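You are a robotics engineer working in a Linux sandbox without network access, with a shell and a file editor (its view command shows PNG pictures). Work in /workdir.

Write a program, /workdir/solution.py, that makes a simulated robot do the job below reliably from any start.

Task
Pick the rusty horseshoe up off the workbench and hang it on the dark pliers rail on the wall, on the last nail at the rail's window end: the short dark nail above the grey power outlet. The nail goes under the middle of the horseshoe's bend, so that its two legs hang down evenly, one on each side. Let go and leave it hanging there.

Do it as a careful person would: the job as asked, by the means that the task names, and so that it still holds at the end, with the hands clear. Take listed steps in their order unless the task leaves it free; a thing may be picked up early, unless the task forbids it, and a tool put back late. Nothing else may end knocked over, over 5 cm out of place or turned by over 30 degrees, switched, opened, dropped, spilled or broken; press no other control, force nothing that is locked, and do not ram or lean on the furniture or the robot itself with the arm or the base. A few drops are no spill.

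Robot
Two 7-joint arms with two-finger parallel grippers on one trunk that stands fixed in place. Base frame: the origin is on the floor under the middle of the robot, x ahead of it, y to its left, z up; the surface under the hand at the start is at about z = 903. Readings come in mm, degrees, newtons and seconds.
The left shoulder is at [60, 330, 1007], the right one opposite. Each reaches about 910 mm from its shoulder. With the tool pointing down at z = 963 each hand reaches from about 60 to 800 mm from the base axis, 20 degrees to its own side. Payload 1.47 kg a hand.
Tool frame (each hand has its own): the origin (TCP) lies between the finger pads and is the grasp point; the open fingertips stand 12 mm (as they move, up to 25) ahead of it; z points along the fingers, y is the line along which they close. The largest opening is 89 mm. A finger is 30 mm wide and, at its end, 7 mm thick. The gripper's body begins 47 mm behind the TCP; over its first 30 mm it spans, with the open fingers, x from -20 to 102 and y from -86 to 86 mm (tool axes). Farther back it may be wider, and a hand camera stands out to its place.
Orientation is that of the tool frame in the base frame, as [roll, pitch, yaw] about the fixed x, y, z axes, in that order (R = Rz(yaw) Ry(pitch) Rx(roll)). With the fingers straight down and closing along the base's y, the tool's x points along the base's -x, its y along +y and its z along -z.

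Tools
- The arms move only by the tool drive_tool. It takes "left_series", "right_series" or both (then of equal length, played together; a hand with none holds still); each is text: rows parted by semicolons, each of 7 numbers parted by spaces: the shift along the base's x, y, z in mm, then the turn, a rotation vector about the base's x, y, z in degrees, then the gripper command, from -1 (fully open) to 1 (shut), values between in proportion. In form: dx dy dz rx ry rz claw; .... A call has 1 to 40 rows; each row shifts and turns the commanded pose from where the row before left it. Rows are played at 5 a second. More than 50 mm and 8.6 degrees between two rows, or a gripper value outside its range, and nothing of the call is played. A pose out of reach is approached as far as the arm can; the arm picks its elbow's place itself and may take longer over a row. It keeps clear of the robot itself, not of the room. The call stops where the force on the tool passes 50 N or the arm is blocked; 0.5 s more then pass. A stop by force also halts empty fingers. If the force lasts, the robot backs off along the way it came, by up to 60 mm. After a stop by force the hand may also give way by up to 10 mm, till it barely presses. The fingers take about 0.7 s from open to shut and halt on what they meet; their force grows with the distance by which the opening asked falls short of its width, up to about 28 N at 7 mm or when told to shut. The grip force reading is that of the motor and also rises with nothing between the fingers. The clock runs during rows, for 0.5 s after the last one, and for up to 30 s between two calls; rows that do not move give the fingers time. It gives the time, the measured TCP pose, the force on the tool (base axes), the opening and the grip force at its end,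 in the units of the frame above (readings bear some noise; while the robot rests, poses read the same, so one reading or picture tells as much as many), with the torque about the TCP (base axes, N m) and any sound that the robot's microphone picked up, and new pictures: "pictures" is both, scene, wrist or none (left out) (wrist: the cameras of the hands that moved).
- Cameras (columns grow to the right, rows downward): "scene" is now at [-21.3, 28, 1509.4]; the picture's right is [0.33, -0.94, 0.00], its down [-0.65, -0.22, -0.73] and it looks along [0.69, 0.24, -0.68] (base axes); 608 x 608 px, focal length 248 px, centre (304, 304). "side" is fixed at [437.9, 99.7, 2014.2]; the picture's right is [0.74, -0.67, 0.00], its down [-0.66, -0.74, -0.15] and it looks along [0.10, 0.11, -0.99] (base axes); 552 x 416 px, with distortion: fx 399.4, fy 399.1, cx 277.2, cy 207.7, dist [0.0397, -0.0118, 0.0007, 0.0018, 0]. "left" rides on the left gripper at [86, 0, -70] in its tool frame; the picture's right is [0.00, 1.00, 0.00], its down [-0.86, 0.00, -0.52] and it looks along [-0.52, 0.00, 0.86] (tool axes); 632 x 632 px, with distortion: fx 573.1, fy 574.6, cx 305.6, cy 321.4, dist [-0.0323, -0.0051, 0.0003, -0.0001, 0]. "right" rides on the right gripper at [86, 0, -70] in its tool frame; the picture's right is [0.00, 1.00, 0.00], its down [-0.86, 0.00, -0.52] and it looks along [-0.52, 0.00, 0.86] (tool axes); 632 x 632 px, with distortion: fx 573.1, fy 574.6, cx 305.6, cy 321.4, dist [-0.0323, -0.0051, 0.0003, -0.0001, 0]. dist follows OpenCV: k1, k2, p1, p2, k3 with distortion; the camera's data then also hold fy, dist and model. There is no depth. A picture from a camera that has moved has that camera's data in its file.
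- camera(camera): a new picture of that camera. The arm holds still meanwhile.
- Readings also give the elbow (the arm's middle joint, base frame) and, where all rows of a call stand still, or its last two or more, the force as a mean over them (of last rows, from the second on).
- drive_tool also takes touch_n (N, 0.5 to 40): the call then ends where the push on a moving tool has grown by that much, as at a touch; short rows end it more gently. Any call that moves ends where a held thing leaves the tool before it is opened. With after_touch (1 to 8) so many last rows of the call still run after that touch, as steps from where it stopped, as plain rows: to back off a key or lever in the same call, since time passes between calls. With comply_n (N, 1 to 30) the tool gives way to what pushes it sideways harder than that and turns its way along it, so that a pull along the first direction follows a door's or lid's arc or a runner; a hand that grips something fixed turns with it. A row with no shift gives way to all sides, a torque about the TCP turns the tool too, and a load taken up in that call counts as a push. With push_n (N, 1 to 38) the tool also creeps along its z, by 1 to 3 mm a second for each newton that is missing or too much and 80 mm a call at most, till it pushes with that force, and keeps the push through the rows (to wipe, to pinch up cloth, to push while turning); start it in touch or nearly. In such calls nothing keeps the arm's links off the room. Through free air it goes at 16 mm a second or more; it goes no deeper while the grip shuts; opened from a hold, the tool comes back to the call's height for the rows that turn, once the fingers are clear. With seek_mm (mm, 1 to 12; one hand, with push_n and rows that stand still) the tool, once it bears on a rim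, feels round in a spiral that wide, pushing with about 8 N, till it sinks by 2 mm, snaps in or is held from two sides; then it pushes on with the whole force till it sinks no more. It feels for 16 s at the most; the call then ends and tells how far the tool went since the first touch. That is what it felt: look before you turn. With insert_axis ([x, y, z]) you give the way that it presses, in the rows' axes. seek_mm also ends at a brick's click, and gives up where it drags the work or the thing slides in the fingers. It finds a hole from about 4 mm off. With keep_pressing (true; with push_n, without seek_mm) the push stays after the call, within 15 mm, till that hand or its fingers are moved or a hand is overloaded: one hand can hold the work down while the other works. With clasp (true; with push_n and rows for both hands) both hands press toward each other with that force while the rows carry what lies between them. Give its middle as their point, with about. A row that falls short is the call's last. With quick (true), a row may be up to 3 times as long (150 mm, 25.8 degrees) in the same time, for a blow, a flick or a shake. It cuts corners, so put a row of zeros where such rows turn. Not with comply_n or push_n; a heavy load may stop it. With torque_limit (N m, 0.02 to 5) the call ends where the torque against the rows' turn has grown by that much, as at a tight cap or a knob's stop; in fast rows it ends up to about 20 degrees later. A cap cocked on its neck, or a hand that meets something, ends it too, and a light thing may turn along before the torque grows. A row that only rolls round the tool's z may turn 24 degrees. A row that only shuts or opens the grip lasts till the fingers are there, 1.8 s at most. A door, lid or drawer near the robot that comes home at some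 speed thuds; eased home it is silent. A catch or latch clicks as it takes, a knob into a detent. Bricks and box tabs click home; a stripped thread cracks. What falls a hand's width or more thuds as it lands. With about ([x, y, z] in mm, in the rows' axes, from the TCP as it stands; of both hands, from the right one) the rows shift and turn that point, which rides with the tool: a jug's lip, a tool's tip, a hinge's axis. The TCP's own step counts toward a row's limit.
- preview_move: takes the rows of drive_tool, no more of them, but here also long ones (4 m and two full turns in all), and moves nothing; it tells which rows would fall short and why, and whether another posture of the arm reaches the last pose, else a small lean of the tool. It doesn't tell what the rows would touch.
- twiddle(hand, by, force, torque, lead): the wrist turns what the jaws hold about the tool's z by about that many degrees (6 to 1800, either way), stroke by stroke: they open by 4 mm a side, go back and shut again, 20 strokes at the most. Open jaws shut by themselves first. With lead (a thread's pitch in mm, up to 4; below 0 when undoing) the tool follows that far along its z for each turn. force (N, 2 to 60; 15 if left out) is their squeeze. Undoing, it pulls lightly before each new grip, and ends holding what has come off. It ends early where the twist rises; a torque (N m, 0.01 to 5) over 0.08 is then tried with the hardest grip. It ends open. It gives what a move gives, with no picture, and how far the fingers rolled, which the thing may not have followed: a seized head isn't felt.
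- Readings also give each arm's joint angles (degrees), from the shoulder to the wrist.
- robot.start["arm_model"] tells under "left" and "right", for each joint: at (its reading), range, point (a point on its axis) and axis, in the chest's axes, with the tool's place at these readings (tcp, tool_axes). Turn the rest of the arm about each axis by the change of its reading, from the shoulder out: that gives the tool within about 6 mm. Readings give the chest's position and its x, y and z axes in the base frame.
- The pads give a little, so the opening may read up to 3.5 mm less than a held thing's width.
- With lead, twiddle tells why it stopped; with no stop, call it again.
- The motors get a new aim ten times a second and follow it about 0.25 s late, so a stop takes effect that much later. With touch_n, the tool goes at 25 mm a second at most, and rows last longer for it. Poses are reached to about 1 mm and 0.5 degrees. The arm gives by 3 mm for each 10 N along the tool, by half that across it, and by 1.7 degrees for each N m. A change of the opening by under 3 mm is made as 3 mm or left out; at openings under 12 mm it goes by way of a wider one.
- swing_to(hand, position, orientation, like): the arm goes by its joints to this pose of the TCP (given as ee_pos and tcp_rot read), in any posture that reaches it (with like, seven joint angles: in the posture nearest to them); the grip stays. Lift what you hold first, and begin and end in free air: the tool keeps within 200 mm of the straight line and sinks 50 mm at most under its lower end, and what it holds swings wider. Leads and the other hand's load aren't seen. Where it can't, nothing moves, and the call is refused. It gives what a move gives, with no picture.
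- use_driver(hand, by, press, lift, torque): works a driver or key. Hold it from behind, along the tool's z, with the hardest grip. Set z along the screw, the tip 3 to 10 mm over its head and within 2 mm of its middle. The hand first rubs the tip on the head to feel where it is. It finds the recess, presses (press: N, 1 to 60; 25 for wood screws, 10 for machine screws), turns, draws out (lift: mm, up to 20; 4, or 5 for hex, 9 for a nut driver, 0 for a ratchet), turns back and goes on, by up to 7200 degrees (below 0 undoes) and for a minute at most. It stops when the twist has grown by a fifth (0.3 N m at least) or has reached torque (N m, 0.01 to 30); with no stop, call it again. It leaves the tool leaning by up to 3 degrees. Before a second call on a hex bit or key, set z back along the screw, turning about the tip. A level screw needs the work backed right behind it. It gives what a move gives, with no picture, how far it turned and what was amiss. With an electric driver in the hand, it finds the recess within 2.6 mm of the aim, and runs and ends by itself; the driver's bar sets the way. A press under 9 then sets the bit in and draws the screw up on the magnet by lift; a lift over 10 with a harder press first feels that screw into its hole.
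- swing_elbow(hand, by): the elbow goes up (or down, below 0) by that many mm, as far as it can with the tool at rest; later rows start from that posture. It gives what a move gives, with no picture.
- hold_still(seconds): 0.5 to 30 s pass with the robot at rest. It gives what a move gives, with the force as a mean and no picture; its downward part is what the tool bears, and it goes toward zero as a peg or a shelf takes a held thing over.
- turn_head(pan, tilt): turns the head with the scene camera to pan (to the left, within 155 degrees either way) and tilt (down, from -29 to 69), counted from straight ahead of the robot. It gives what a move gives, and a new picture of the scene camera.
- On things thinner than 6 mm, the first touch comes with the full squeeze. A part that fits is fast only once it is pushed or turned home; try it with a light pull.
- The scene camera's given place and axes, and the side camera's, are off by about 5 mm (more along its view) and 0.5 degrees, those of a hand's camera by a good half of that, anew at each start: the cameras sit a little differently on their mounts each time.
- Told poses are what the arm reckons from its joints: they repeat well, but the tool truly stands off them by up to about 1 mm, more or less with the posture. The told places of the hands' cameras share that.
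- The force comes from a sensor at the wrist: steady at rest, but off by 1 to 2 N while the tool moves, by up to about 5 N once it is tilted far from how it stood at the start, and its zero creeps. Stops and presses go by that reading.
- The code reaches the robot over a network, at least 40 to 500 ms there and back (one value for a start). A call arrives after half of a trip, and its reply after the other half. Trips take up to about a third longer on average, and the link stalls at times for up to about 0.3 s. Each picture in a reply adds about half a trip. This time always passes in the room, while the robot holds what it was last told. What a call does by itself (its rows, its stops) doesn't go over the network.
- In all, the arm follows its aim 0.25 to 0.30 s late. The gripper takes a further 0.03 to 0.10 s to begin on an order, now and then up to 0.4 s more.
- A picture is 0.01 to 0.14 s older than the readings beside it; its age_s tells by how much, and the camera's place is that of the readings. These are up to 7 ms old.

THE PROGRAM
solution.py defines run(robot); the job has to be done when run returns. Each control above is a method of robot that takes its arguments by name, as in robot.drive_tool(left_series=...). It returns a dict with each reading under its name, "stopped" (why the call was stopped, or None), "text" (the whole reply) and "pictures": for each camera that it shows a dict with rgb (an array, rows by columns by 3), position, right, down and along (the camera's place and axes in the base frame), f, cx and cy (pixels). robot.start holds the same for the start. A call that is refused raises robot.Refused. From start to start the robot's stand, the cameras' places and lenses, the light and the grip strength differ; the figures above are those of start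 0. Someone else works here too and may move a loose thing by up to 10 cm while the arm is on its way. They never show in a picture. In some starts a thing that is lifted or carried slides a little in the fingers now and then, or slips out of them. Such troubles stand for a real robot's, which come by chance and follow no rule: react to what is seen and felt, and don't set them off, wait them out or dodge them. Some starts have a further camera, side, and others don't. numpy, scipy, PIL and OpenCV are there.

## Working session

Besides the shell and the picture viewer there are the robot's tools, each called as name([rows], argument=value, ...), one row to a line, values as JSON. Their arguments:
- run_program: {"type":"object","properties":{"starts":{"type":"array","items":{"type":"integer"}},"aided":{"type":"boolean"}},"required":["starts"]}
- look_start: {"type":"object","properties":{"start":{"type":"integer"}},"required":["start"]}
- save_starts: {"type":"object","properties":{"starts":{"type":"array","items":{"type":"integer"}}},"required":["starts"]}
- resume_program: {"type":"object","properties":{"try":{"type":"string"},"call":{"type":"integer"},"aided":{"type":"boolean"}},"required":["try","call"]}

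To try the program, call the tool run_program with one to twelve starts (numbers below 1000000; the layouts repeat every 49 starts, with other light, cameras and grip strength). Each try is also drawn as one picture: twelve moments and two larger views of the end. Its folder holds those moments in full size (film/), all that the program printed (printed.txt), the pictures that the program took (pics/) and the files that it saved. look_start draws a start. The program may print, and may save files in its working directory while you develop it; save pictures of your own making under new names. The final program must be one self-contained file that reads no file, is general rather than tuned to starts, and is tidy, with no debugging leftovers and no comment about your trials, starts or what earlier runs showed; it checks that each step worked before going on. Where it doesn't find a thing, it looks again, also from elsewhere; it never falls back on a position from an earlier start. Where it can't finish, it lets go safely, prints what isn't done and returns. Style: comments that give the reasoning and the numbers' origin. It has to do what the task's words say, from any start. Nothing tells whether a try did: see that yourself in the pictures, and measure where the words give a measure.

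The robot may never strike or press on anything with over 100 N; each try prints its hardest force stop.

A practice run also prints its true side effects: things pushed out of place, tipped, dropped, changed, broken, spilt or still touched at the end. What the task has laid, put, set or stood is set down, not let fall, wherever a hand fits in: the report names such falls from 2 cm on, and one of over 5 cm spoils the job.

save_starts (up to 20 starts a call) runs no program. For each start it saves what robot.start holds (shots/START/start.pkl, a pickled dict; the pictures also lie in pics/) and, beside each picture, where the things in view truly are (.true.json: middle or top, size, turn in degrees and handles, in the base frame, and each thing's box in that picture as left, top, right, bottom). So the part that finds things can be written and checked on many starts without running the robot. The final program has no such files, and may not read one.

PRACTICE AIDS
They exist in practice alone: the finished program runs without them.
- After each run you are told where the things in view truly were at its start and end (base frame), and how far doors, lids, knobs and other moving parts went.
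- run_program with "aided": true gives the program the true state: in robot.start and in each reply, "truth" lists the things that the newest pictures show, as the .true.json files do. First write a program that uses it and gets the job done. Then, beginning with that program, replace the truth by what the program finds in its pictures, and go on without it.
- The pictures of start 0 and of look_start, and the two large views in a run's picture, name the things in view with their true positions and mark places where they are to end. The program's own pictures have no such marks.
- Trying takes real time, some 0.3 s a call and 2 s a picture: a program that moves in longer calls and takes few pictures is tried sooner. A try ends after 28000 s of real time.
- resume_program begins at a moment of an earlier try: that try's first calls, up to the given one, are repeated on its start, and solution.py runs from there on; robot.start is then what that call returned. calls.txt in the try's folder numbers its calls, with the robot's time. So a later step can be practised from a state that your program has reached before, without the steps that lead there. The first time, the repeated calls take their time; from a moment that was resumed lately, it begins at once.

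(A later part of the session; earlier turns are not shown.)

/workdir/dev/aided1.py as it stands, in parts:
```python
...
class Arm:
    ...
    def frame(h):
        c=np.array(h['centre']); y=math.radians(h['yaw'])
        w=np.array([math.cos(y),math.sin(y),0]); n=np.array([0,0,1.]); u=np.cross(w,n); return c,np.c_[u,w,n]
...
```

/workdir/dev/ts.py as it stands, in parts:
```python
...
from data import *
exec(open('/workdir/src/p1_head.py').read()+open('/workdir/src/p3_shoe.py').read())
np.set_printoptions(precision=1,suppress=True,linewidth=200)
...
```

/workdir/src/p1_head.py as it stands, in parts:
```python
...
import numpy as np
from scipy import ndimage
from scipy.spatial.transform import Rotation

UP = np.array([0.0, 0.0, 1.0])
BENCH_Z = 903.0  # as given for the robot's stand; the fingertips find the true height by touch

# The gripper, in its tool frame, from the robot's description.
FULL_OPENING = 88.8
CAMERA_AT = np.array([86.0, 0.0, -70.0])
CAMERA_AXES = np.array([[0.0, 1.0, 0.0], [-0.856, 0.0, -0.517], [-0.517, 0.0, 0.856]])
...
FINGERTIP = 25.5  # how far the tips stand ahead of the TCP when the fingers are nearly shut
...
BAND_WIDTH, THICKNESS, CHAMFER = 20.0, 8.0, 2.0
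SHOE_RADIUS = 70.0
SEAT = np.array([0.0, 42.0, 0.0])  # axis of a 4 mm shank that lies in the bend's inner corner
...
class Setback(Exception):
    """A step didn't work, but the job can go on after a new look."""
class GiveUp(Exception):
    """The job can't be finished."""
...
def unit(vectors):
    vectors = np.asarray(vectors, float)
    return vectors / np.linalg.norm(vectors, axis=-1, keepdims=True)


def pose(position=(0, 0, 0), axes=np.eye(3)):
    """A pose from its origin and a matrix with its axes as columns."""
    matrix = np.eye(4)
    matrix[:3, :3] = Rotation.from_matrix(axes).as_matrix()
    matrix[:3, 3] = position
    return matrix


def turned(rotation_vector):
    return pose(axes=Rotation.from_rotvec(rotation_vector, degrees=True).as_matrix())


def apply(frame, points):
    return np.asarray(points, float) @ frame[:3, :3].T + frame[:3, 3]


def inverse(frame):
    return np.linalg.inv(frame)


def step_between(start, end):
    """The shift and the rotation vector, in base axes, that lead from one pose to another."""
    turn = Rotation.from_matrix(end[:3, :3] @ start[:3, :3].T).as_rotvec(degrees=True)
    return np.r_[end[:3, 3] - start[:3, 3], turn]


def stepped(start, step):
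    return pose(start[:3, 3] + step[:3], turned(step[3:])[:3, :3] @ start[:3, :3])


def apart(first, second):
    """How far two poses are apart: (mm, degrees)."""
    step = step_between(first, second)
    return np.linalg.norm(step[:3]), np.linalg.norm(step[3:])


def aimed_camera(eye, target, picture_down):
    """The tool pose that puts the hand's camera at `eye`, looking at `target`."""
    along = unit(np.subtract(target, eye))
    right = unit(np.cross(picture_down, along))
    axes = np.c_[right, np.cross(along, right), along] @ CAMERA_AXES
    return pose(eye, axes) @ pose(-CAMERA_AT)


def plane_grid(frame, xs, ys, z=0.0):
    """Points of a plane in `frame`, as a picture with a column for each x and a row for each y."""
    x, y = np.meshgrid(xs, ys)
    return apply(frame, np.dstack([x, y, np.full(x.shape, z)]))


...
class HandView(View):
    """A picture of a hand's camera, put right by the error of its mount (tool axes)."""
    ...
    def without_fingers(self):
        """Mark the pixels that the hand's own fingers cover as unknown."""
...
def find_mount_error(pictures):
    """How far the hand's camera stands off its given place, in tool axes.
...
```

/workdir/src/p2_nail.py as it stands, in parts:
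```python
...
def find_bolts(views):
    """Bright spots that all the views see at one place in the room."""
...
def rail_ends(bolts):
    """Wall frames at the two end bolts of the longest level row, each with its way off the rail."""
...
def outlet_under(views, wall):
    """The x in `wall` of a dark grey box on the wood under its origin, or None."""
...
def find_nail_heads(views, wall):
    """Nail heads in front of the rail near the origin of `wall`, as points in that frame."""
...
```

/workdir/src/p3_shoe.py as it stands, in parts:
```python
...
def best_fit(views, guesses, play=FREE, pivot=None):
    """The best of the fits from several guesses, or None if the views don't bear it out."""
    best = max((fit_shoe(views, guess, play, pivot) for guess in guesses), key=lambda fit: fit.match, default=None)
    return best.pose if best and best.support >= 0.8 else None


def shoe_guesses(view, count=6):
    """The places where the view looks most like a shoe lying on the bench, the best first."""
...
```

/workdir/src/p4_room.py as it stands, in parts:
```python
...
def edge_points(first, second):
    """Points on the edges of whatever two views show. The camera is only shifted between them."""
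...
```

View /workdir/dev/m.png

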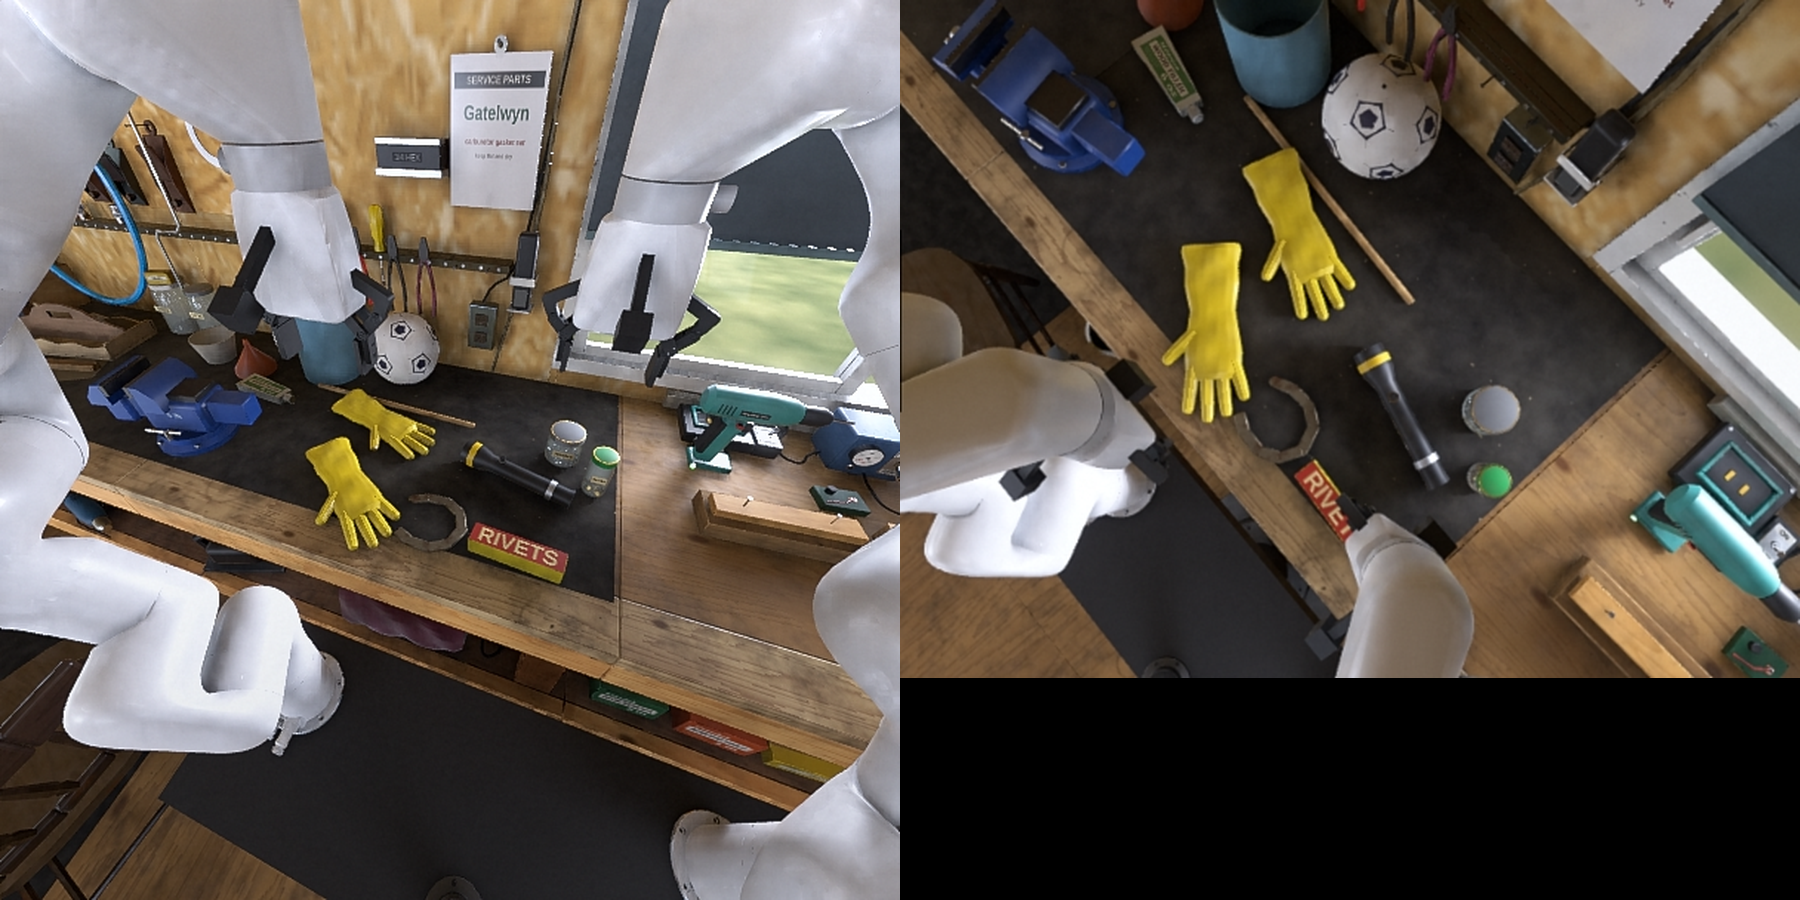

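```bash
cd /workdir && cat > src/p5_hand.py <<'E'


# ---------------------------------------------------------------------------------------------
# Moving

FAST, SLOW, GENTLE = 200.0, 50.0, 15.0  # mm/s: in free air, near things, and into a touch
TOUCH = 4.0  # N: twice what the force reading is off while the tool moves


def moved(frame, shift):
    return pose(shift) @ frame


def drawn_back(tool, distance):
    return tool @ pose([0, 0, -distance])


def outward(position):
    """The level direction from the left shoulder to a place."""
    return unit((position - SHOULDER) * [1, 1, 0])


def arm_coordinates(tool):
    """Position, elevation of the tool's z, and its twist, which is about the last joint's angle."""
    right = np.cross(outward(tool[:3, 3]), UP)
    elevation = math.atan2(tool[2, 2], tool[:3, 2] @ outward(tool[:3, 3]))
    return np.r_[tool[:3, 3], np.degrees([elevation, -math.atan2(tool[:3, 0] @ right, tool[:3, 1] @ right)])]


def arm_pose(coordinates):
    """The pose with these arm coordinates whose z lies in the upright plane through the shoulder."""
    position, (elevation, twist) = coordinates[:3], coordinates[3:]
    level = pose(position, np.c_[UP, np.cross(outward(position), UP), outward(position)])
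    return level @ turned([0, elevation, 0]) @ turned([0, 0, -twist])


def route(start, end, bow=(0, 0, 0)):
    """Poses that lead to `end` the way round that the last joint allows, bowed aside if asked.

    On the way the tool points within the arm's plane, so the wrist straightens without flipping over.
    """
    first, last = arm_coordinates(start), arm_coordinates(end)
    return [arm_pose(first + share * (last - first) + math.sin(math.pi * share) * np.r_[bow, 0, 0])
            for share in np.arange(1, 5) / 5] + [end]


def eased(corners, speed):
    """Poses for the rows of a path, which starts and ends softly so as not to jolt what is held."""
    steps = [step_between(*leg) for leg in zip(corners, corners[1:])]
    # Rows come five a second. A degree counts as 5 mm, so FAST keeps within a row's 50 mm and 8.6 degrees.
    rows = np.cumsum([0] + [max(np.linalg.norm(step[:3]), 5 * np.linalg.norm(step[3:]), 0.01) * 5 / speed
                            for step in steps])
    count = math.ceil(rows[-1]) + 2
    pace = np.minimum(np.arange(1, count + 1), np.arange(count, 0, -1)).clip(max=3)
    progress = np.interp(pace.cumsum() / pace.sum() * rows[-1], rows, np.arange(len(corners)))
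    legs = progress.astype(int).clip(max=len(steps) - 1)
    return corners[:1] + [stepped(corners[leg], steps[leg] * (done - leg)) for leg, done in zip(legs, progress)]


class Hand:
    """One arm with its gripper and camera."""

    def __init__(self, robot, side):
        self.robot, self.side = robot, side
        self.mount_error = np.zeros(3)
        self.claw = -1.0
        self._read(robot.start)
        self.aim = self.pose  # rows count from the pose last asked for, not from the measured one

    def _read(self, reply):
        axes = Rotation.from_euler("xyz", reply[f"{self.side}_tcp_rot"], degrees=True).as_matrix()
        self.pose = pose(reply[f"{self.side}_ee_pos"], axes)
        self.opening = reply[f"{self.side}_opening"]

    def _series(self, poses):
        rows = (np.r_[step_between(*leg), self.claw] for leg in zip(poses, poses[1:]))
        return {f"{self.side}_series": "; ".join(" ".join(f"{value:.3f}" for value in row) for row in rows)}

    def _arrived(self, reply, target):
        self._read(reply)
        shift, turn = apart(self.pose, target)
        arrived = not reply["stopped"] and shift < 5 and turn < 3
        self.aim = target if arrived else self.pose  # the robot too goes on from where it stopped
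        return arrived

    def move(self, *targets, speed=FAST, guarded=False):
        """Go through the poses. A guarded move ends at a touch, and tells whether it got through."""
        path = eased([self.aim, *targets], speed)
        for first in range(0, len(path) - 1, 40):
            part = path[first:first + 41]
            reply = self.robot.drive_tool(**self._series(part), **({"touch_n": TOUCH} if guarded else {}))
            if not self._arrived(reply, part[-1]):
                if guarded and reply["stopped"]:
                    return False
                raise Setback(reply["stopped"] or "a pose was out of reach")
        return True

    def swing(self, target):
        """Go to a pose through free air, into the posture with the elbow up and the wrist not flipped."""
        angles = Rotation.from_matrix(target[:3, :3]).as_euler("xyz", degrees=True)
        elevation, twist = arm_coordinates(target)[3:]
        reply = self.robot.swing_to(hand=self.side, position=target[:3, 3].tolist(), orientation=angles.tolist(),
                                    like=[0, 0, 0, 110, 0, -30 - elevation, twist])
        if not self._arrived(reply, target):
            raise Setback(reply["stopped"] or "a pose was out of reach")

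    def reaches(self, *targets):
        return "fall short" not in self.robot.preview_move(**self._series([self.aim, *targets]))["text"]

    def open_to(self, opening):
        self.claw = 1 - 2 * min(opening, FULL_OPENING) / FULL_OPENING
        self._arrived(self.robot.drive_tool(**self._series([self.aim] * 4)), self.aim)

    def picture(self):
        return self.robot.camera(camera=self.side)["pictures"][self.side]

    def view(self, picture=None):
        return HandView(picture or self.picture(), self.opening, self.mount_error).without_fingers()

    def pictures_from(self, targets):
        pictures = []
        for target in targets:
            self.move(target)
            pictures.append(self.picture())
        return pictures

    def views_from(self, targets):
        return [self.view(picture) for picture in self.pictures_from(targets)]
E
cat > src/p6_job.py <<'E'


# ---------------------------------------------------------------------------------------------
# Grips

STRADDLE = BAND_WIDTH + 16.0  # the opening that passes the band with 8 mm to spare on each side


def grip_on(piece, way=1, lean=0):
    """The tool pose, in the shoe's frame, that pinches a piece with the tips level with its back face.

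    A leaning tool reaches farther; it pinches with the pads' corner on the side away from the camera.
    """
    along = way * PIECE_WAYS[piece]
    tips = pose(PIECE_MIDDLES[piece] - UP * THICKNESS / 2, np.c_[along, np.cross(-UP, along), -UP])
    return tips @ turned([0, lean, 0]) @ pose([-PAD_EDGES[0, 0, 0] if lean else 0, 0, -FINGERTIP])


HANGING_GRIP = grip_on(2)  # left of the bend's middle, with the camera looking at that middle
# Any of these will do to shift the shoe to a better place; the best balanced come first.
SHIFTING_GRIPS = [grip_on(piece, way, lean)
                  for lean in (0, 30, 45) for piece in (3, 4, 2, 5, 1, 6) for way in (1, -1)]


def obstructed(tool, points):
    """Whether the gripper would meet some of the points on its way along its z to this pose."""
    x, y, z = apply(inverse(tool), points).T
    ends = (abs(x) < 17) & (abs(y) < STRADDLE / 2 + 9) & (z < FINGERTIP)
    knuckles = (abs(x) < 22) & (abs(y) < STRADDLE / 2 + 35) & (z < FINGERTIP - 17)
    body = (x > -45) & (x < 112) & (abs(y) < 94) & (z < -39)  # as described, with 8 mm to spare
    return np.count_nonzero(ends | knuckles | body) > 15  # a few may be false matches


def off_the_shoe(points, shoe):
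    """The points that aren't on the shoe's band."""
    middle_line = np.linspace(BAND[:-1], BAND[1:], 8).reshape(-1, 3)
    gaps = (apply(inverse(shoe), points)[:, None] - middle_line) * [1, 1, 0.8]
    return points[np.linalg.norm(gaps, axis=2).min(1, initial=np.inf) > BAND_WIDTH / 2 + 6]


def room_around(places, points):
    """For each place, the level distance to the tenth nearest point, which discounts false matches."""
    return spatial.cKDTree(points[:, :2]).query(np.asarray(places)[:, :2], [10])[0][:, 0]


# ---------------------------------------------------------------------------------------------
# The job

def close_ups(frame, eyes):
    """Tool poses, turned as for hanging, with the camera at these places of a wall frame."""
    return [frame @ pose(eye, HANGING_GRIP[:3, :3]) @ pose(-CAMERA_AT) for eye in eyes]


def locate_nail(hand):
    """A wall frame at the head of the last nail, at that end of the rail which is over the outlet."""
    for y in hand.pose[1, 3] + np.array([0, -150, 150, -300, 300]):
        # The camera lies on its side, so that the rail runs between the fingers and not behind them.
        places = [aimed_camera([430, y, z], [1430, y, z - 150], [0, 1, 0]) for z in (1330, 1220)]
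        hand.swing(places[0])
        overview = hand.pictures_from(places)
        views = [hand.view(picture) for picture in overview]
        for wall, way in rail_ends(find_bolts(views)):
            outlet = outlet_under(views, wall)
            if outlet is None or abs(outlet) > 70:
                continue
            wall = wall @ pose([outlet, 0, 0])
            # From above and from the window's side the head stands out against plain wood.
            places = close_ups(wall, [(20, 60, 172), (57, 95, 162), (97, 60, 157)])
            in_front = moved(places[0], 150 * wall[:3, 2])
            hand.swing(in_front)
            close = hand.pictures_from(places)
            hand.move(in_front)
            hand.mount_error = find_mount_error(overview + close)
            heads = find_nail_heads([hand.view(picture) for picture in close], wall)
            last = max(heads, key=lambda head: way * head[0], default=None)
            if last is not None and abs(last[0]) < 40:  # within the outlet's width
                return wall @ pose(last)
    raise GiveUp("the nail over the outlet wasn't found")


class Job:
    # The shoe's place on the nail, in the nail's frame. The shank is about 22 mm long; 8 mm behind the
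    # head's middle the shoe's front face is well past the head and its back clear of the rail's bolts.
    SEATED = pose([0, 0, -8.0]) @ pose(-SEAT)
    RAISE = 14.0  # held this much too high, the bend clears the head by about 10 mm

    def __init__(self, hand, nail):
        self.hand, self.nail = hand, nail
        self.held = None  # the shoe's pose in the tool frame, while it is in the fingers
        self.last_place = None  # where the shoe was last seen or felt
        self.home = None  # where it first lay, and the things round that place
        self.clutter = np.empty((0, 3))
        self.blocked = []  # tool poses at which the fingers didn't get round the band
        self.in_free_air = True

    def from_wall(self, point):
        return apply(inverse(self.nail), point)[..., 2]

    def attempt(self):
        """Take the shoe one step on from wherever it is. True once it is seen to hang well."""
        self.withdraw()
        if self.last_place is not None and self.from_wall(self.last_place) < 100:
            shoe = self.look_at_nail()
            if shoe is not None:
                if self.hangs_well(shoe):
                    return True
                print("The shoe hangs askew; setting it right.")
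                self.take_from_nail(shoe)
                self.seat()
                return False
            self.withdraw()
        shoe, points = self.search_bench()
        grip = self.choose_grip(shoe, points)
        self.pick_up(shoe, grip)
        if grip is HANGING_GRIP:
            self.carry_to_nail()
            self.pass_over_head()
            self.seat()
        return False  # a shoe in any other grip is put in a better place as the hand withdraws

    # On the bench

    def search_bench(self):
        """The shoe's pose and points on the things round it."""
        spots = [apply(self.nail, [across, 0, out]) for out in (500, 290, 80) for across in (0, 250, -250)]
        if self.last_place is not None:
            spots = sorted(spots + [self.last_place], key=lambda spot: np.linalg.norm((spot - self.last_place)[:2]))
        for spot in spots:
            self.hand.swing(self.over(spot))
            view = self.hand.view()
            shoe = best_fit([view], shoe_guesses(view))
            if shoe is None:
                continue
            # Three views in an L give its tilt, and the depth of edges that run any way.
            corner = self.over(shoe[:3, 3] + 50 * outward(shoe[:3, 3]))
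            right, down = CAMERA_AXES[:2]
            views = self.hand.views_from([corner @ pose(shift) for shift in (-55 * right, 0 * right, 55 * down)])
            shoe = best_fit(views, [shoe] + shoe_guesses(views[1]))
            if shoe is None:
                continue
            points = off_the_shoe(np.r_[edge_points(views[1], views[0]), edge_points(views[1], views[2])], shoe)
            points = points[points[:, 2] > BENCH_Z + 12]  # lower ones may be mere marks on the bench
            self.last_place = shoe[:3, 3]
            if self.home is None:
                self.home, self.clutter = shoe[:3, 3], points
            return shoe, points
        raise GiveUp("the horseshoe wasn't found within reach")

    @staticmethod
    def over(spot):
        """The tool pose that looks at a spot of the bench from 370 mm up, which shows 400 mm square."""
        reach = np.clip(np.linalg.norm((spot - SHOULDER)[:2]), 330, 560)  # what the arm does with ease
        eye = (SHOULDER + reach * outward(spot)) * [1, 1, 0] + UP * (BENCH_Z + 370)
        return aimed_camera(eye, [spot[0], spot[1], BENCH_Z], -outward(spot))

    def choose_grip(self, shoe, points):
        """The grip for hanging if there is room and reach for it, else one to shift the shoe with."""
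        # A plain wall shows no edges. Take it to stand as far out as the outlet, 40 mm behind the head.
        wall = plane_grid(self.nail, np.arange(-500, 500, 5), np.arange(BENCH_Z + 60 - self.nail[2, 3], 0, 5), -40)
        points = np.r_[points, wall.reshape(-1, 3)]
        for grip in [HANGING_GRIP] + SHIFTING_GRIPS:
            tool = shoe @ grip
            _, _, _, elevation, twist = arm_coordinates(tool)
            sideways = abs(tool[:3, 2] @ np.cross(outward(tool[:3, 3]), UP))
            if (abs(twist) < 165 and elevation > -115 and sideways < 0.45 and not obstructed(tool, points)
                    and all(max(apart(tool, other)) > 10 for other in self.blocked)
                    and self.hand.reaches(*route(self.hand.aim, drawn_back(tool, 120)),
                                          moved(tool, 10 * outward(tool[:3, 3])), moved(tool, 40 * UP))):
                return grip
        raise GiveUp("the horseshoe lies where the fingers can't get at it")

    def pick_up(self, shoe, grip):
        hand = self.hand
        self.in_free_air = False
        hand.move(*route(hand.aim, drawn_back(shoe @ grip, 120)))
        views = [hand.view()]
        shoe = self.confirm(shoe, views)
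        hand.open_to(STRADDLE)
        hand.move(drawn_back(shoe @ grip, 45))
        self.confirm(shoe, views=[hand.view()], earlier=views)

    def confirm(self, shoe, views):
        pass
E
```

```text
(no output)
```

```bash
cd /workdir && python3 - <<'E'
s=open('src/p6_job.py').read()
s=s[:s.index('class Job:')]
s=s.replace('''SHIFTING_GRIPS = [grip_on(piece, way, lean)
                  for lean in (0, 30, 45) for piece in (3, 4, 2, 5, 1, 6) for way in (1, -1)]
''','''SHIFTING_GRIPS = [grip_on(piece, way, lean) for lean in (0, 30, 45) for piece, way in (
    (3, 1), (3, -1), (4, 1), (4, -1), (2, 1), (2, -1), (5, 1), (5, -1), (1, 1), (6, -1))]
''')
s+='''def over_bench(spot):
    """The tool pose that looks at a spot of the bench from 370 mm up, which shows 400 mm square."""
    return aimed_camera(within_reach(spot, 560, BENCH_Z + 370), [spot[0], spot[1], BENCH_Z], -outward(spot))


def seen_again(views, shoe):
    shoe = best_fit(views, [shoe])
    if shoe is None:
        raise Setback("the shoe is no longer where it was")
    return shoe


class Job:
    """The shoe's way from the bench to the nail, and what is known about it so far."""

    # The hanging shoe in the nail's frame. The head stands 22 mm out from the rail's bolts; 8 mm
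    # behind it the shoe's front face is well past the head and its back is still clear of them.
    SEATED = pose([0, 0, -8.0]) @ pose(-SEAT)
    RAISE = 14.0  # held this much higher, the bend clears the head by about 10 mm

    def __init__(self, hand, nail):
        self.hand, self.nail = hand, nail
        self.held = None  # the shoe's pose in the tool frame, while it is in the fingers
        self.last_place = None  # where the shoe was last seen or felt
        self.first_place = None  # where it was first seen
        self.clutter = None  # points on the things round that place
        self.blocked = []  # tool poses at which the fingers didn't get round the band
        self.among_things = False  # whether the hand has left the free air over the bench

    def attempt(self):
        """Go on from wherever the shoe is. True once it is seen to hang well."""
        self.withdraw()
        if self.last_place is not None and apply(inverse(self.nail), self.last_place)[2] < 80:
            shoe = self.look_at_nail()
            if shoe is not None:
                if self.hangs_well(shoe):
                    return True
                print("The horseshoe hangs askew; setting it right.")
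                self.take_from_nail(shoe)
                self.lower_onto_nail()
                return False
            self.withdraw()
        shoe, points = self.search_bench()
        grip = self.choose_grip(shoe, points)
        self.pick_up(shoe, grip)
        if grip is HANGING_GRIP:  # in any other grip it is put in a better place as the hand withdraws
            self.carry_to_nail()
            self.pass_over_head()
            self.lower_onto_nail()
        return False

    # Finding and taking the shoe

    def search_bench(self):
        """The shoe's pose, and points on the things round it."""
        hand = self.hand
        spots = [apply(self.nail, [across, 0, out]) for out in (500, 290, 80) for across in (0, 250, -250)]
        if self.last_place is not None:
            spots = sorted(spots + [self.last_place], key=lambda spot: math.dist(spot[:2], self.last_place[:2]))
        for spot in spots:
            hand.swing(over_bench(spot))
            view = hand.view()
            shoe = best_fit([view], shoe_guesses(view))
            if shoe is None:
                continue
            # Three views in an L give its tilt, and the depth of edges that run any way.
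            corner = over_bench(shoe[:3, 3] + 60 * outward(shoe[:3, 3]))
            right, down = 55 * CAMERA_AXES[:2]
            views = hand.views_from([corner @ pose(-right), corner, corner @ pose(down)])
            shoe = best_fit(views, [shoe] + shoe_guesses(views[1]))
            if shoe is None:
                continue
            points = np.r_[edge_points(views[1], views[0]), edge_points(views[1], views[2])]
            points = off_the_shoe(points[points[:, 2] > BENCH_Z + 12], shoe)  # lower ones may be mere marks
            self.last_place = shoe[:3, 3]
            if self.first_place is None:
                self.first_place, self.clutter = shoe[:3, 3], points
            return shoe, points
        raise GiveUp("the horseshoe wasn't found within reach")

    def choose_grip(self, shoe, points):
        """The grip for hanging if there is room and reach for it, else one to shift the shoe with."""
        # A plain wall shows no edges. Take it to stand out as far as the outlet, 40 mm behind the head.
        heights = np.arange(BENCH_Z + 60 - self.nail[2, 3], 0, 5)
        points = np.r_[points, plane_grid(self.nail, np.arange(-500, 500, 5), heights, -40).reshape(-1, 3)]
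        for grip in [HANGING_GRIP] + SHIFTING_GRIPS:
            tool = shoe @ grip
            if (all(max(apart(tool, other)) > 10 for other in self.blocked)
                    and not obstructed(tool, points) and self.can_work_at(tool)):
                return grip
        raise GiveUp("the horseshoe lies where the fingers can't get at it")

    def can_work_at(self, tool):
        """Whether the arm gets down to a pose on the bench and up again, with a little to spare."""
        return abs(arm_coordinates(tool)[4]) < 165 and self.hand.reaches(
            *route(self.hand.aim, drawn_back(tool, 110)), moved(tool, 10 * outward(tool[:3, 3])), moved(tool, 40 * UP))

    def pick_up(self, shoe, grip):
        """Come down in stages, each with a look in case the shoe has been moved, and lift it a little."""
        hand = self.hand
        self.among_things = True
        hand.move(*route(hand.aim, drawn_back(shoe @ grip, 110)))
        far = hand.view()
        shoe = seen_again([far], shoe)
        hand.open_to(STRADDLE)
        hand.move(drawn_back(shoe @ grip, 40))
        near = hand.view()
        shoe = seen_again([far, near], seen_again([near], shoe))
        self.close_on(shoe, grip)
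        gripped = self.held
        hand.move(moved(hand.aim, 40 * UP), speed=SLOW)
        self.check_hold()
        shift, turn = apart(gripped, self.held)
        if shift > 3 or turn > 2.5:  # the pads cover only 8 mm of it, so little would be left to hold
            self.put_down(shoe)
            raise Setback("the shoe slid in the fingers as it was lifted")

    def close_on(self, shoe, grip):
        """Feel forward till the tips meet the bench or are just past the band, and pinch it."""
        hand, tool = self.hand, shoe @ grip
        hand.move(drawn_back(tool, -3), speed=GENTLE, guarded=True)
        if apply(inverse(tool), hand.pose[:3, 3])[2] > -3:
            hand.open_to(0)
            pinched = best_fit([hand.view()], [shoe], ON_BENCH) if self.feels_band() else None
            if pinched is not None:
                self.held = inverse(hand.pose) @ pinched
                return
        self.blocked.append(tool)
        raise Setback("the fingers didn't get round the band")

    def feels_band(self):
        return abs(self.hand.opening - BAND_WIDTH) < 3.5  # as much as the pads may give

    def check_hold(self):
        """Measure anew how the shoe sits in the fingers."""
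        if not self.feels_band():
            raise Setback("the shoe slipped out")
        view = self.hand.view()
        # A slide along the line of sight hardly shows, so the fit is started at several depths.
        guesses = [view.tool @ pose([-0.6 * slide, 0, slide]) @ self.held for slide in (-3, 0, 3, 6)]
        shoe = best_fit([view], guesses, IN_FINGERS, drawn_back(view.tool, THICKNESS / 2 - FINGERTIP))
        if shoe is None:
            raise Setback("the shoe doesn't sit in the fingers as it should")
        self.held = inverse(view.tool) @ shoe

    # Hanging it

    def holding_at(self, above, out):
        """The tool pose that holds the shoe upright, this far above and in front of its place on the nail."""
        return self.nail @ pose([0, above, out]) @ self.SEATED @ inverse(self.held)

    def carry_to_nail(self):
        """Stand the shoe up while it rises, as the wrist hangs low under a level tool."""
        start = self.cleared(CARRYING_Z)
        upright = arm_pose(arm_coordinates(self.holding_at(self.RAISE, 190)))
        tall = self.clutter[self.clutter[:, 2] > BENCH_Z + 35]

        def room(poses):  # a heavy thing is best not carried over what it could knock down
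            return room_around([(tool @ self.held)[:3, 3] for tool in poses], tall).clip(max=SHOE_RADIUS + 25).sum()

        lanes = [route(start, upright, bow * self.nail[:3, 0]) for bow in (0, -30, 30, -60, 60)]
        self.hand.move(start, *max(lanes, key=room), self.holding_at(self.RAISE, 40))

    def pass_over_head(self):
        for _ in range(3):
            self.check_hold()
            self.hand.move(self.holding_at(self.RAISE, 25), speed=SLOW)
            if self.hand.move(self.holding_at(self.RAISE, 0), speed=GENTLE, guarded=True):
                return
            self.hand.move(self.holding_at(self.RAISE, 40), speed=SLOW)
        raise Setback("the shoe didn't pass over the nail's head")

    def lower_onto_nail(self):
        """Let go only when the shoe is felt to bear on something at the very place of the nail."""
        hand = self.hand
        for _ in range(3):
            self.check_hold()
            touched = not hand.move(self.holding_at(8, 0), self.holding_at(-6, 0), speed=GENTLE, guarded=True)
            if touched and apart(hand.pose, self.holding_at(0, 0))[0] < 4.5:
                self.let_go()
                return
            hand.move(moved(hand.aim, self.RAISE * UP), speed=SLOW)
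        raise Setback("the nail wasn't felt under the bend")

    def look_at_nail(self):
        """The shoe's pose if it is on the nail, by whatever part of its band."""
        places = close_ups(self.nail, [(40, 45, 170), (95, 70, 160)])
        self.hand.swing(moved(places[0], 150 * self.nail[:3, 2]))
        self.among_things = True
        guesses = [self.nail @ self.SEATED @ turned(angle * UP) for angle in range(-72, 73, 12)]
        return best_fit(self.hand.views_from(places), guesses)

    def hangs_well(self, shoe):
        shoe = inverse(self.nail) @ shoe
        across, above, out = apply(shoe, SEAT)
        # A nail 3 mm off the middle turns the shoe by 4.5 degrees, and its legs' ends differ by 6 mm.
        uneven = math.degrees(math.atan2(shoe[0, 1], shoe[1, 1]))
        return abs(across) < 3 and abs(uneven) < 4.5 and abs(above) < 4 and out < -THICKNESS / 2

    def take_from_nail(self, shoe):
        hand = self.hand
        beside_nail = math.dist(apply(shoe, PIECE_MIDDLES[2]), self.nail[:3, 3]) < 35
        grip = grip_on(1) if beside_nail else HANGING_GRIP
        hand.open_to(STRADDLE)
        hand.move(drawn_back(shoe @ grip, 40), speed=SLOW)
        self.close_on(shoe, grip)
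        hand.move(moved(hand.aim, 8 * UP), speed=GENTLE, guarded=True)

    # Letting go and getting clear

    def let_go(self):
        self.last_place, self.held = (self.hand.pose @ self.held)[:3, 3], None
        self.hand.open_to(BAND_WIDTH + 12)
        self.hand.move(drawn_back(self.hand.aim, 40), speed=SLOW)

    def put_down(self, place):
        tool = place @ inverse(self.held)
        self.hand.move(moved(tool, 25 * UP), speed=SLOW)
        self.hand.move(moved(tool, -6 * UP), speed=GENTLE, guarded=True)
        self.let_go()

    def good_place(self):
        """A pose on the clearest spot near the shoe's first place, from which it can be taken for hanging."""
        # Only spots farther from the robot are sure to be on the bench.
        spots = plane_grid(pose(self.first_place), np.arange(0, 81, 10), np.arange(-60, 61, 10)).reshape(-1, 3)
        spot = spots[room_around(spots, self.clutter).clip(max=SHOE_RADIUS + 30).argmax()]
        places = [pose([spot[0], spot[1], BENCH_Z + THICKNESS / 2]) @ turned(angle * UP) for angle in range(0, 360, 20)]
        for place in sorted(places, key=lambda place: abs(arm_coordinates(place @ inverse(self.held))[4])):
            tools = place @ inverse(self.held), place @ HANGING_GRIP
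            if (abs(arm_coordinates(tools[1])[4]) < 150 and self.can_work_at(tools[0])
                    and not any(obstructed(tool, self.clutter) for tool in tools)):
                return place
        return self.lay_at  # back where it was taken from

    def cleared(self, height):
        """The present aim, taken up to a height and drawn in from the wall without a turn."""
        position = self.hand.aim[:3, 3]
        return pose(within_reach(position, 500, max(height, position[2])), self.hand.aim[:3, :3])

    def withdraw(self):
        """Bring the hand back to the free air, open. A shoe that it still holds is put on the bench first."""
        hand = self.hand
        if not self.among_things:
            return
        if self.held is not None:
            hand.open_to(0)  # after a loss the fingers need a moment to tell
            self.last_place = (hand.pose @ self.held)[:3, 3]
            if self.feels_band():
                hand.move(self.cleared(CARRYING_Z))
                place = self.good_place()
                hand.move(*route(hand.aim, moved(place @ inverse(self.held), 110 * UP)))
                self.put_down(place)
            self.held = None
        if hand.claw == 1 and hand.opening > 3:  # shut on something that isn't the band
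            hand.open_to(hand.opening + 12)
        hand.move(drawn_back(hand.aim, 30), speed=SLOW)
        hand.move(self.cleared(FREE_AIR_Z))
        hand.open_to(FULL_OPENING)
        self.among_things = False


def run(robot):
    job = None
    try:
        idle = Hand(robot, "right")  # it waits before its own shoulder, out of the left arm's way
        idle.move(pose([300, -280, idle.pose[2, 3]], idle.pose[:3, :3]))
        hand = Hand(robot, "left")
        job = Job(hand, locate_nail(hand))
        for _ in range(12):
            try:
                if job.attempt():
                    print("The horseshoe hangs evenly on the nail.")
                    break
            except (Setback, robot.Refused) as setback:
                print(f"Setback: {setback}.")
        else:
            raise GiveUp("too many setbacks")
    except (GiveUp, Setback, robot.Refused) as reason:
        print(f"Not done: the horseshoe isn't seen to hang evenly on the nail: {reason}.")
    if job is not None:
        try:
            job.withdraw()
        except (Setback, robot.Refused) as reason:
            print(f"The hand couldn't get clear: {reason}.")
'''
s=s.replace("        self.clutter = None  # points","        self.lay_at = None  # its pose when it was last taken from the bench\n        self.clutter = None  # points")
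s=s.replace('''        self.close_on(shoe, grip)
        gripped = self.held
''','''        self.close_on(shoe, grip)
        self.lay_at, gripped = shoe, self.held
''')
open('src/p6_job.py','w').write(s)
s=open('src/p5_hand.py').read()
s=s.replace('''def arm_coordinates''','''def within_reach(position, most, height):
    """A place at this height, shifted along the way from the shoulder till it is 330 to `most` mm out."""
    reach = np.clip(math.dist(position[:2], SHOULDER[:2]), 330, most)
    return np.r_[(SHOULDER + reach * outward(position))[:2], height]


def arm_coordinates''',1)
s=s.replace('''TOUCH = 4.0''','''CARRYING_Z = BENCH_Z + 135  # here a level shoe in the fingers passes over the jars
FREE_AIR_Z = BENCH_Z + 260  # here the whole hand is over the ball, the tallest thing about
TOUCH = 4.0''')
open('src/p5_hand.py','w').write(s)
s=open('src/p1_head.py').read()
s=s.replace("from scipy import ndimage\n","from scipy import ndimage, spatial\n")
s=s.replace("\n# The gripper, in","SHOULDER = np.array([60.0, 330.0, 1007.0])  # of the left arm, as given\n\n# The gripper, in")
open('src/p1_head.py','w').write(s)
E
cat src/p*.py > solution.py; python3 - <<'E'
exec(open('/workdir/solution.py').read())
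np.set_printoptions(precision=2,suppress=True)
print(HANGING_GRIP); print(inverse(HANGING_GRIP)[:3,3])
c=np.array([400,200,1100,-40,-70.]); print(arm_coordinates(arm_pose(c)))
print(arm_coordinates(pose([450,220,1180],Rotation.from_euler('xyz',[179.7,-0.1,-60],degrees=True).as_matrix())))
print(room_around([[0,0,0]],np.empty((0,3))))
P=eased([pose(),pose([300,0,0]),pose([300,100,0])@turned([0,0,90])],FAST); print(np.array([apart(a,b) for a,b in zip(P,P[1:])]).T, P[-1])
print(len(eased([pose(),pose()],FAST)))
print(arm_coordinates(over_bench(np.array([372,250,900.]))), arm_coordinates(aimed_camera([430, 200, 1330], [1430, 200, 1180], [0, 1, 0])))
E
```

```text
[[  0.5    0.86   0.   -46.55]
 [  0.86  -0.5    0.    23.4 ]
 [  0.     0.    -1.    21.5 ]
 [  0.     0.     0.     1.  ]]
[ 3.12 52.01 21.5 ]
[ 400.  200. 1100.  -40.  -70.]
[ 450.    220.   1180.    -90.14  -44.25]
[inf]
[[13.16 26.32 39.47 39.47 39.47 39.47 39.47 39.47 23.94  8.77  8.77  8.77
   8.77  8.77  8.77  8.77  8.77  8.77  8.77  5.85  2.92]
 [ 0.    0.    0.    0.    0.    0.    0.    0.    3.16  7.89  7.89  7.89
   7.89  7.89  7.89  7.89  7.89  7.89  7.89  5.26  2.63]] [[  0.  -1.   0. 300.]
 [  1.   0.   0. 100.]
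 [  0.   0.   1.   0.]
 [  0.   0.   0.   1.]]
4
[ 341.25  257.88 1169.44  -60.09   -0.  ] [ 533.23  237.43 1314.52   -7.77  -88.26]
```

run_program(starts=[0,1,2])

```text
start 0: the program ran to its end; ended at 315 s after 192 calls; force stops 0; side effects: none; picture: runs/013_start0/film.png
truly, at the start (base frame, mm): horseshoe middle [365.0, 199.0, 907.0], turned -90.0 degrees; pincers nail top [884.0, 250.0, 1215.0], turned -90.0 degrees; jar lid middle [558.0, -91.0, 999.0], turned -90.0 degrees; rivet box middle [344.0, 33.0, 922.0], turned -94.0 degrees; flashlight button middle [534.0, 106.0, 953.0], slid to -0.0 (shut 0.0, open 3.0); jar middle [558.0, -91.0, 953.0], turned -90.0 degrees; jar lid middle [638.0, -16.0, 974.0], turned -90.0 degrees; flashlight middle [526.0, 72.0, 927.0], turned -104.0 degrees; rubber glove middle [382.0, 400.0, 915.0]; jar middle [638.0, -16.0, 940.0], turned -90.0 degrees
truly, at the end (base frame, mm): horseshoe middle [881.0, 250.0, 1171.0], turned 91.0 degrees; pincers nail top [884.0, 250.0, 1215.0], turned -90.0 degrees; flashlight middle [526.0, 72.0, 927.0], turned -104.0 degrees; jar lid middle [638.0, -16.0, 974.0], turned -90.0 degrees; rubber glove middle [601.0, 428.0, 916.0]; work lamp middle [912.0, 165.0, 1209.0], turned -90.0 degrees; rubber glove middle [382.0, 400.0, 915.0]; combination pliers middle [889.0, 407.0, 1175.0], turned 77.0 degrees; jar middle [638.0, -16.0, 940.0], turned -90.0 degrees; jar lid middle [558.0, -91.0, 999.0], turned -90.0 degrees; purple pliers jaw middle [889.0, 427.0, 1170.0], turned to 0.0 degrees (shut 0.0, open 28.0); wooden dowel middle [694.0, 446.0, 909.0], turned -92.0 degrees; rivet box middle [344.0, 33.0, 922.0], turned -94.0 degrees; soccer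 ball middle [825.0, 461.0, 1001.0], turned -70.0 degrees; started nail middle [556.0, -350.0, 969.0], slid to 0.0 (shut 0.0, open 22.0); jar middle [558.0, -91.0, 953.0], turned -90.0 degrees
truly, parts that move: flashlight button slides from 0 (shut) to 3 (open) mm: -0 at the start, -0 to -0 on the way, -0 at the end; purple pliers jaw turns from 0 (shut) to 28 (open) degrees: 0 at the start, 0 to 0 on the way, 0 at the end; third grey pliers jaw turns from 0 (shut) to 28 (open) degrees: 0 at the start, 0 to 0 on the way, 0 at the end; second red pliers jaw turns from 0 (shut) to 28 (open) degrees: 0.2 at the start, 0.2 to 0.2 on the way, 0.2 at the end; started nail slides from 0 (shut) to 22 (open) mm: 0 at the start, 0 to 0 on the way, 0 at the end
Setback: stopped in row 5 (left hand): the held thing left the tool; the commanded pose is now the measured one.
Setback: stopped in row 13 (left hand): the held thing left the tool; the commanded pose is now the measured one.
Setback: the fingers didn't get round the band.
Setback: stopped in row 6 (left hand): the held thing left the tool; the commanded pose is now the measured one.
Setback: stopped in row 6 (left hand): the held thing left the tool; the commanded pose is now the measured one.
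The horseshoe hangs evenly on the nail.

start 1: the program ran to its end; ended at 93 s after 52 calls; force stops 0; side effects: none; picture: runs/013_start1/film.png
truly, at the start (base frame, mm): horseshoe middle [365.0, 98.0, 907.0], turned -90.0 degrees; pincers nail top [884.0, 150.0, 1215.0], turned -90.0 degrees; rivet box middle [344.0, -67.0, 922.0], turned -94.0 degrees; jar lid middle [558.0, -191.0, 999.0], turned -90.0 degrees; flashlight button middle [534.0, 5.0, 953.0], slid to -0.0 (shut 0.0, open 3.0); flashlight middle [526.0, -28.0, 927.0], turned -104.0 degrees; jar middle [558.0, -191.0, 953.0], turned -90.0 degrees
truly, at the end (base frame, mm): horseshoe middle [879.0, 150.0, 1171.0], turned -102.0 degrees; pincers nail top [884.0, 150.0, 1215.0], turned -90.0 degrees; flashlight button middle [534.0, 5.0, 953.0], slid to -0.0 (shut 0.0, open 3.0); flashlight middle [526.0, -28.0, 927.0], turned -104.0 degrees; rubber glove middle [602.0, 329.0, 916.0]; rubber glove middle [382.0, 300.0, 915.0]; combination pliers middle [890.0, 307.0, 1175.0], turned 77.0 degrees; wooden dowel middle [688.0, 346.0, 909.0], turned -94.0 degrees; jar lid middle [638.0, -116.0, 974.0], turned -90.0 degrees; purple pliers jaw middle [890.0, 327.0, 1170.0], turned to 0.0 degrees (shut 0.0, open 28.0); work lamp middle [912.0, 65.0, 1209.0], turned -90.0 degrees; jar lid middle [558.0, -191.0, 999.0], turned -90.0 degrees; soccer ball middle [825.0, 361.0, 1001.0], turned -70.0 degrees; jar middle [638.0, -116.0, 940.0], turned -90.0 degrees; slip-joint pliers middle [890.0, 392.0, 1173.0], turned 77.0 degrees; rivet box middle [344.0, -67.0, 922.0], turned -94.0 degrees
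truly, parts that move: flashlight button slides from 0 (shut) to 3 (open) mm: -0 at the start, -0 to -0 on the way, -0 at the end; purple pliers jaw turns from 0 (shut) to 28 (open) degrees: 0 at the start, 0 to 0 on the way, 0 at the end; third grey pliers jaw turns from 0 (shut) to 28 (open) degrees: 0 at the start, 0 to 0 on the way, 0 at the end
The horseshoe hangs evenly on the nail.

start 2: the program ran to its end; ended at 393 s after 255 calls; force stops 0; side effects: horseshoe was dropped, not set down; picture: runs/013_start2/film.png
truly, at the start (base frame, mm): horseshoe middle [365.0, 148.0, 907.0], turned -90.0 degrees; pincers nail top [884.0, 200.0, 1215.0], turned -90.0 degrees; rivet box middle [344.0, -17.0, 922.0], turned -94.0 degrees; jar lid middle [558.0, -141.0, 999.0], turned -90.0 degrees; rubber glove middle [382.0, 350.0, 915.0]; flashlight button middle [534.0, 55.0, 953.0], slid to -0.0 (shut 0.0, open 3.0); flashlight middle [526.0, 22.0, 927.0], turned -104.0 degrees; jar middle [558.0, -141.0, 953.0], turned -90.0 degrees; jar lid middle [638.0, -66.0, 974.0], turned -90.0 degrees
truly, at the end (base frame, mm): horseshoe middle [939.0, 494.0, 969.0], turned -93.0 degrees; pincers nail top [884.0, 200.0, 1215.0], turned -90.0 degrees; rubber glove middle [382.0, 350.0, 915.0]; rubber glove middle [601.0, 379.0, 916.0]; jar lid middle [558.0, -141.0, 999.0], turned -90.0 degrees; started nail middle [556.0, -400.0, 969.0], slid to 0.0 (shut 0.0, open 22.0); wooden dowel middle [688.0, 396.0, 909.0], turned -94.0 degrees; jar middle [558.0, -141.0, 953.0], turned -90.0 degrees
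truly, parts that move: flashlight button slides from 0 (shut) to 3 (open) mm: -0 at the start, -0 to -0 on the way, -0 at the end; purple pliers jaw turns from 0 (shut) to 28 (open) degrees: 0 at the start, 0 to 0 on the way, 0 at the end; third grey pliers jaw turns from 0 (shut) to 28 (open) degrees: 0 at the start, 0 to 0 on the way, 0 at the end; started nail slides from 0 (shut) to 22 (open) mm: 0 at the start, 0 to 0 on the way, 0 at the end
Setback: stopped in row 4 (left hand): the held thing left the tool; the commanded pose is now the measured one.
Setback: stopped in row 15 (left hand): the held thing left the tool; the commanded pose is now the measured one.
Setback: the shoe slid in the fingers as it was lifted.
Setback: the shoe slid in the fingers as it was lifted.
Setback: the shoe slid in the fingers as it was lifted.
Setback: stopped in row 20 (left hand): the held thing left the tool; the commanded pose is now the measured one.
Not done: the horseshoe isn't seen to hang evenly on the nail: the horseshoe wasn't found within reach.
```

```bash
cd /workdir && head -70 runs/013_start0/calls.txt | tr '\n' ';'; ls runs/013_start0
```

```text
1 2.5 s drive_tool;2 7.4 s swing_to;3 8.8 s drive_tool;4 9.1 s camera;5 11.1 s drive_tool;6 11.4 s camera;7 13.7 s swing_to;8 15.8 s drive_tool;9 16.1 s camera;10 17.8 s drive_tool;11 18.1 s camera;12 19.8 s drive_tool;13 20.0 s camera;14 22.4 s drive_tool;15 26.2 s swing_to;16 26.4 s camera;17 29.0 s drive_tool;18 29.2 s camera;19 31.0 s drive_tool;20 31.2 s camera;21 33.1 s drive_tool;22 33.3 s camera;23 34.9 s preview_move;24 38.7 s drive_tool;25 39.0 s camera;26 40.9 s drive_tool;27 42.5 s drive_tool;28 42.8 s camera;29 47.2 s drive_tool;30 49.0 s drive_tool;31 49.4 s camera;32 51.5 s drive_tool;33 51.7 s camera;34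 53.5 s drive_tool;35 54.9 s drive_tool;36 56.6 s drive_tool;37 58.5 s drive_tool;38 60.4 s drive_tool;39 63.2 s swing_to;40 63.5 s camera;41 66.0 s drive_tool;42 66.3 s camera;43 68.0 s drive_tool;44 68.3 s camera;45 70.1 s drive_tool;46 70.4 s camera;47 71.9 s preview_move;48 76.1 s drive_tool;49 76.3 s camera;50 78.3 s drive_tool;51 79.9 s drive_tool;52 80.1 s camera;53 84.8 s drive_tool;54 86.5 s drive_tool;55 86.8 s camera;56 88.9 s drive_tool;57 89.3 s camera;58 92.9 s drive_tool;59 94.3 s drive_tool;60 96.1 s drive_tool;61 97.4 s drive_tool;62 99.5 s drive_tool;63 101.5 s swing_to;64 101.7 s camera;65 104.6 s drive_tool;66 104.9 s camera;67 106.6 s drive_tool;68 106.9 s camera;69 108.7 s drive_tool;70 109.0 s camera;calls.txt
film
film.png
pics
printed.txt
solution.py
```

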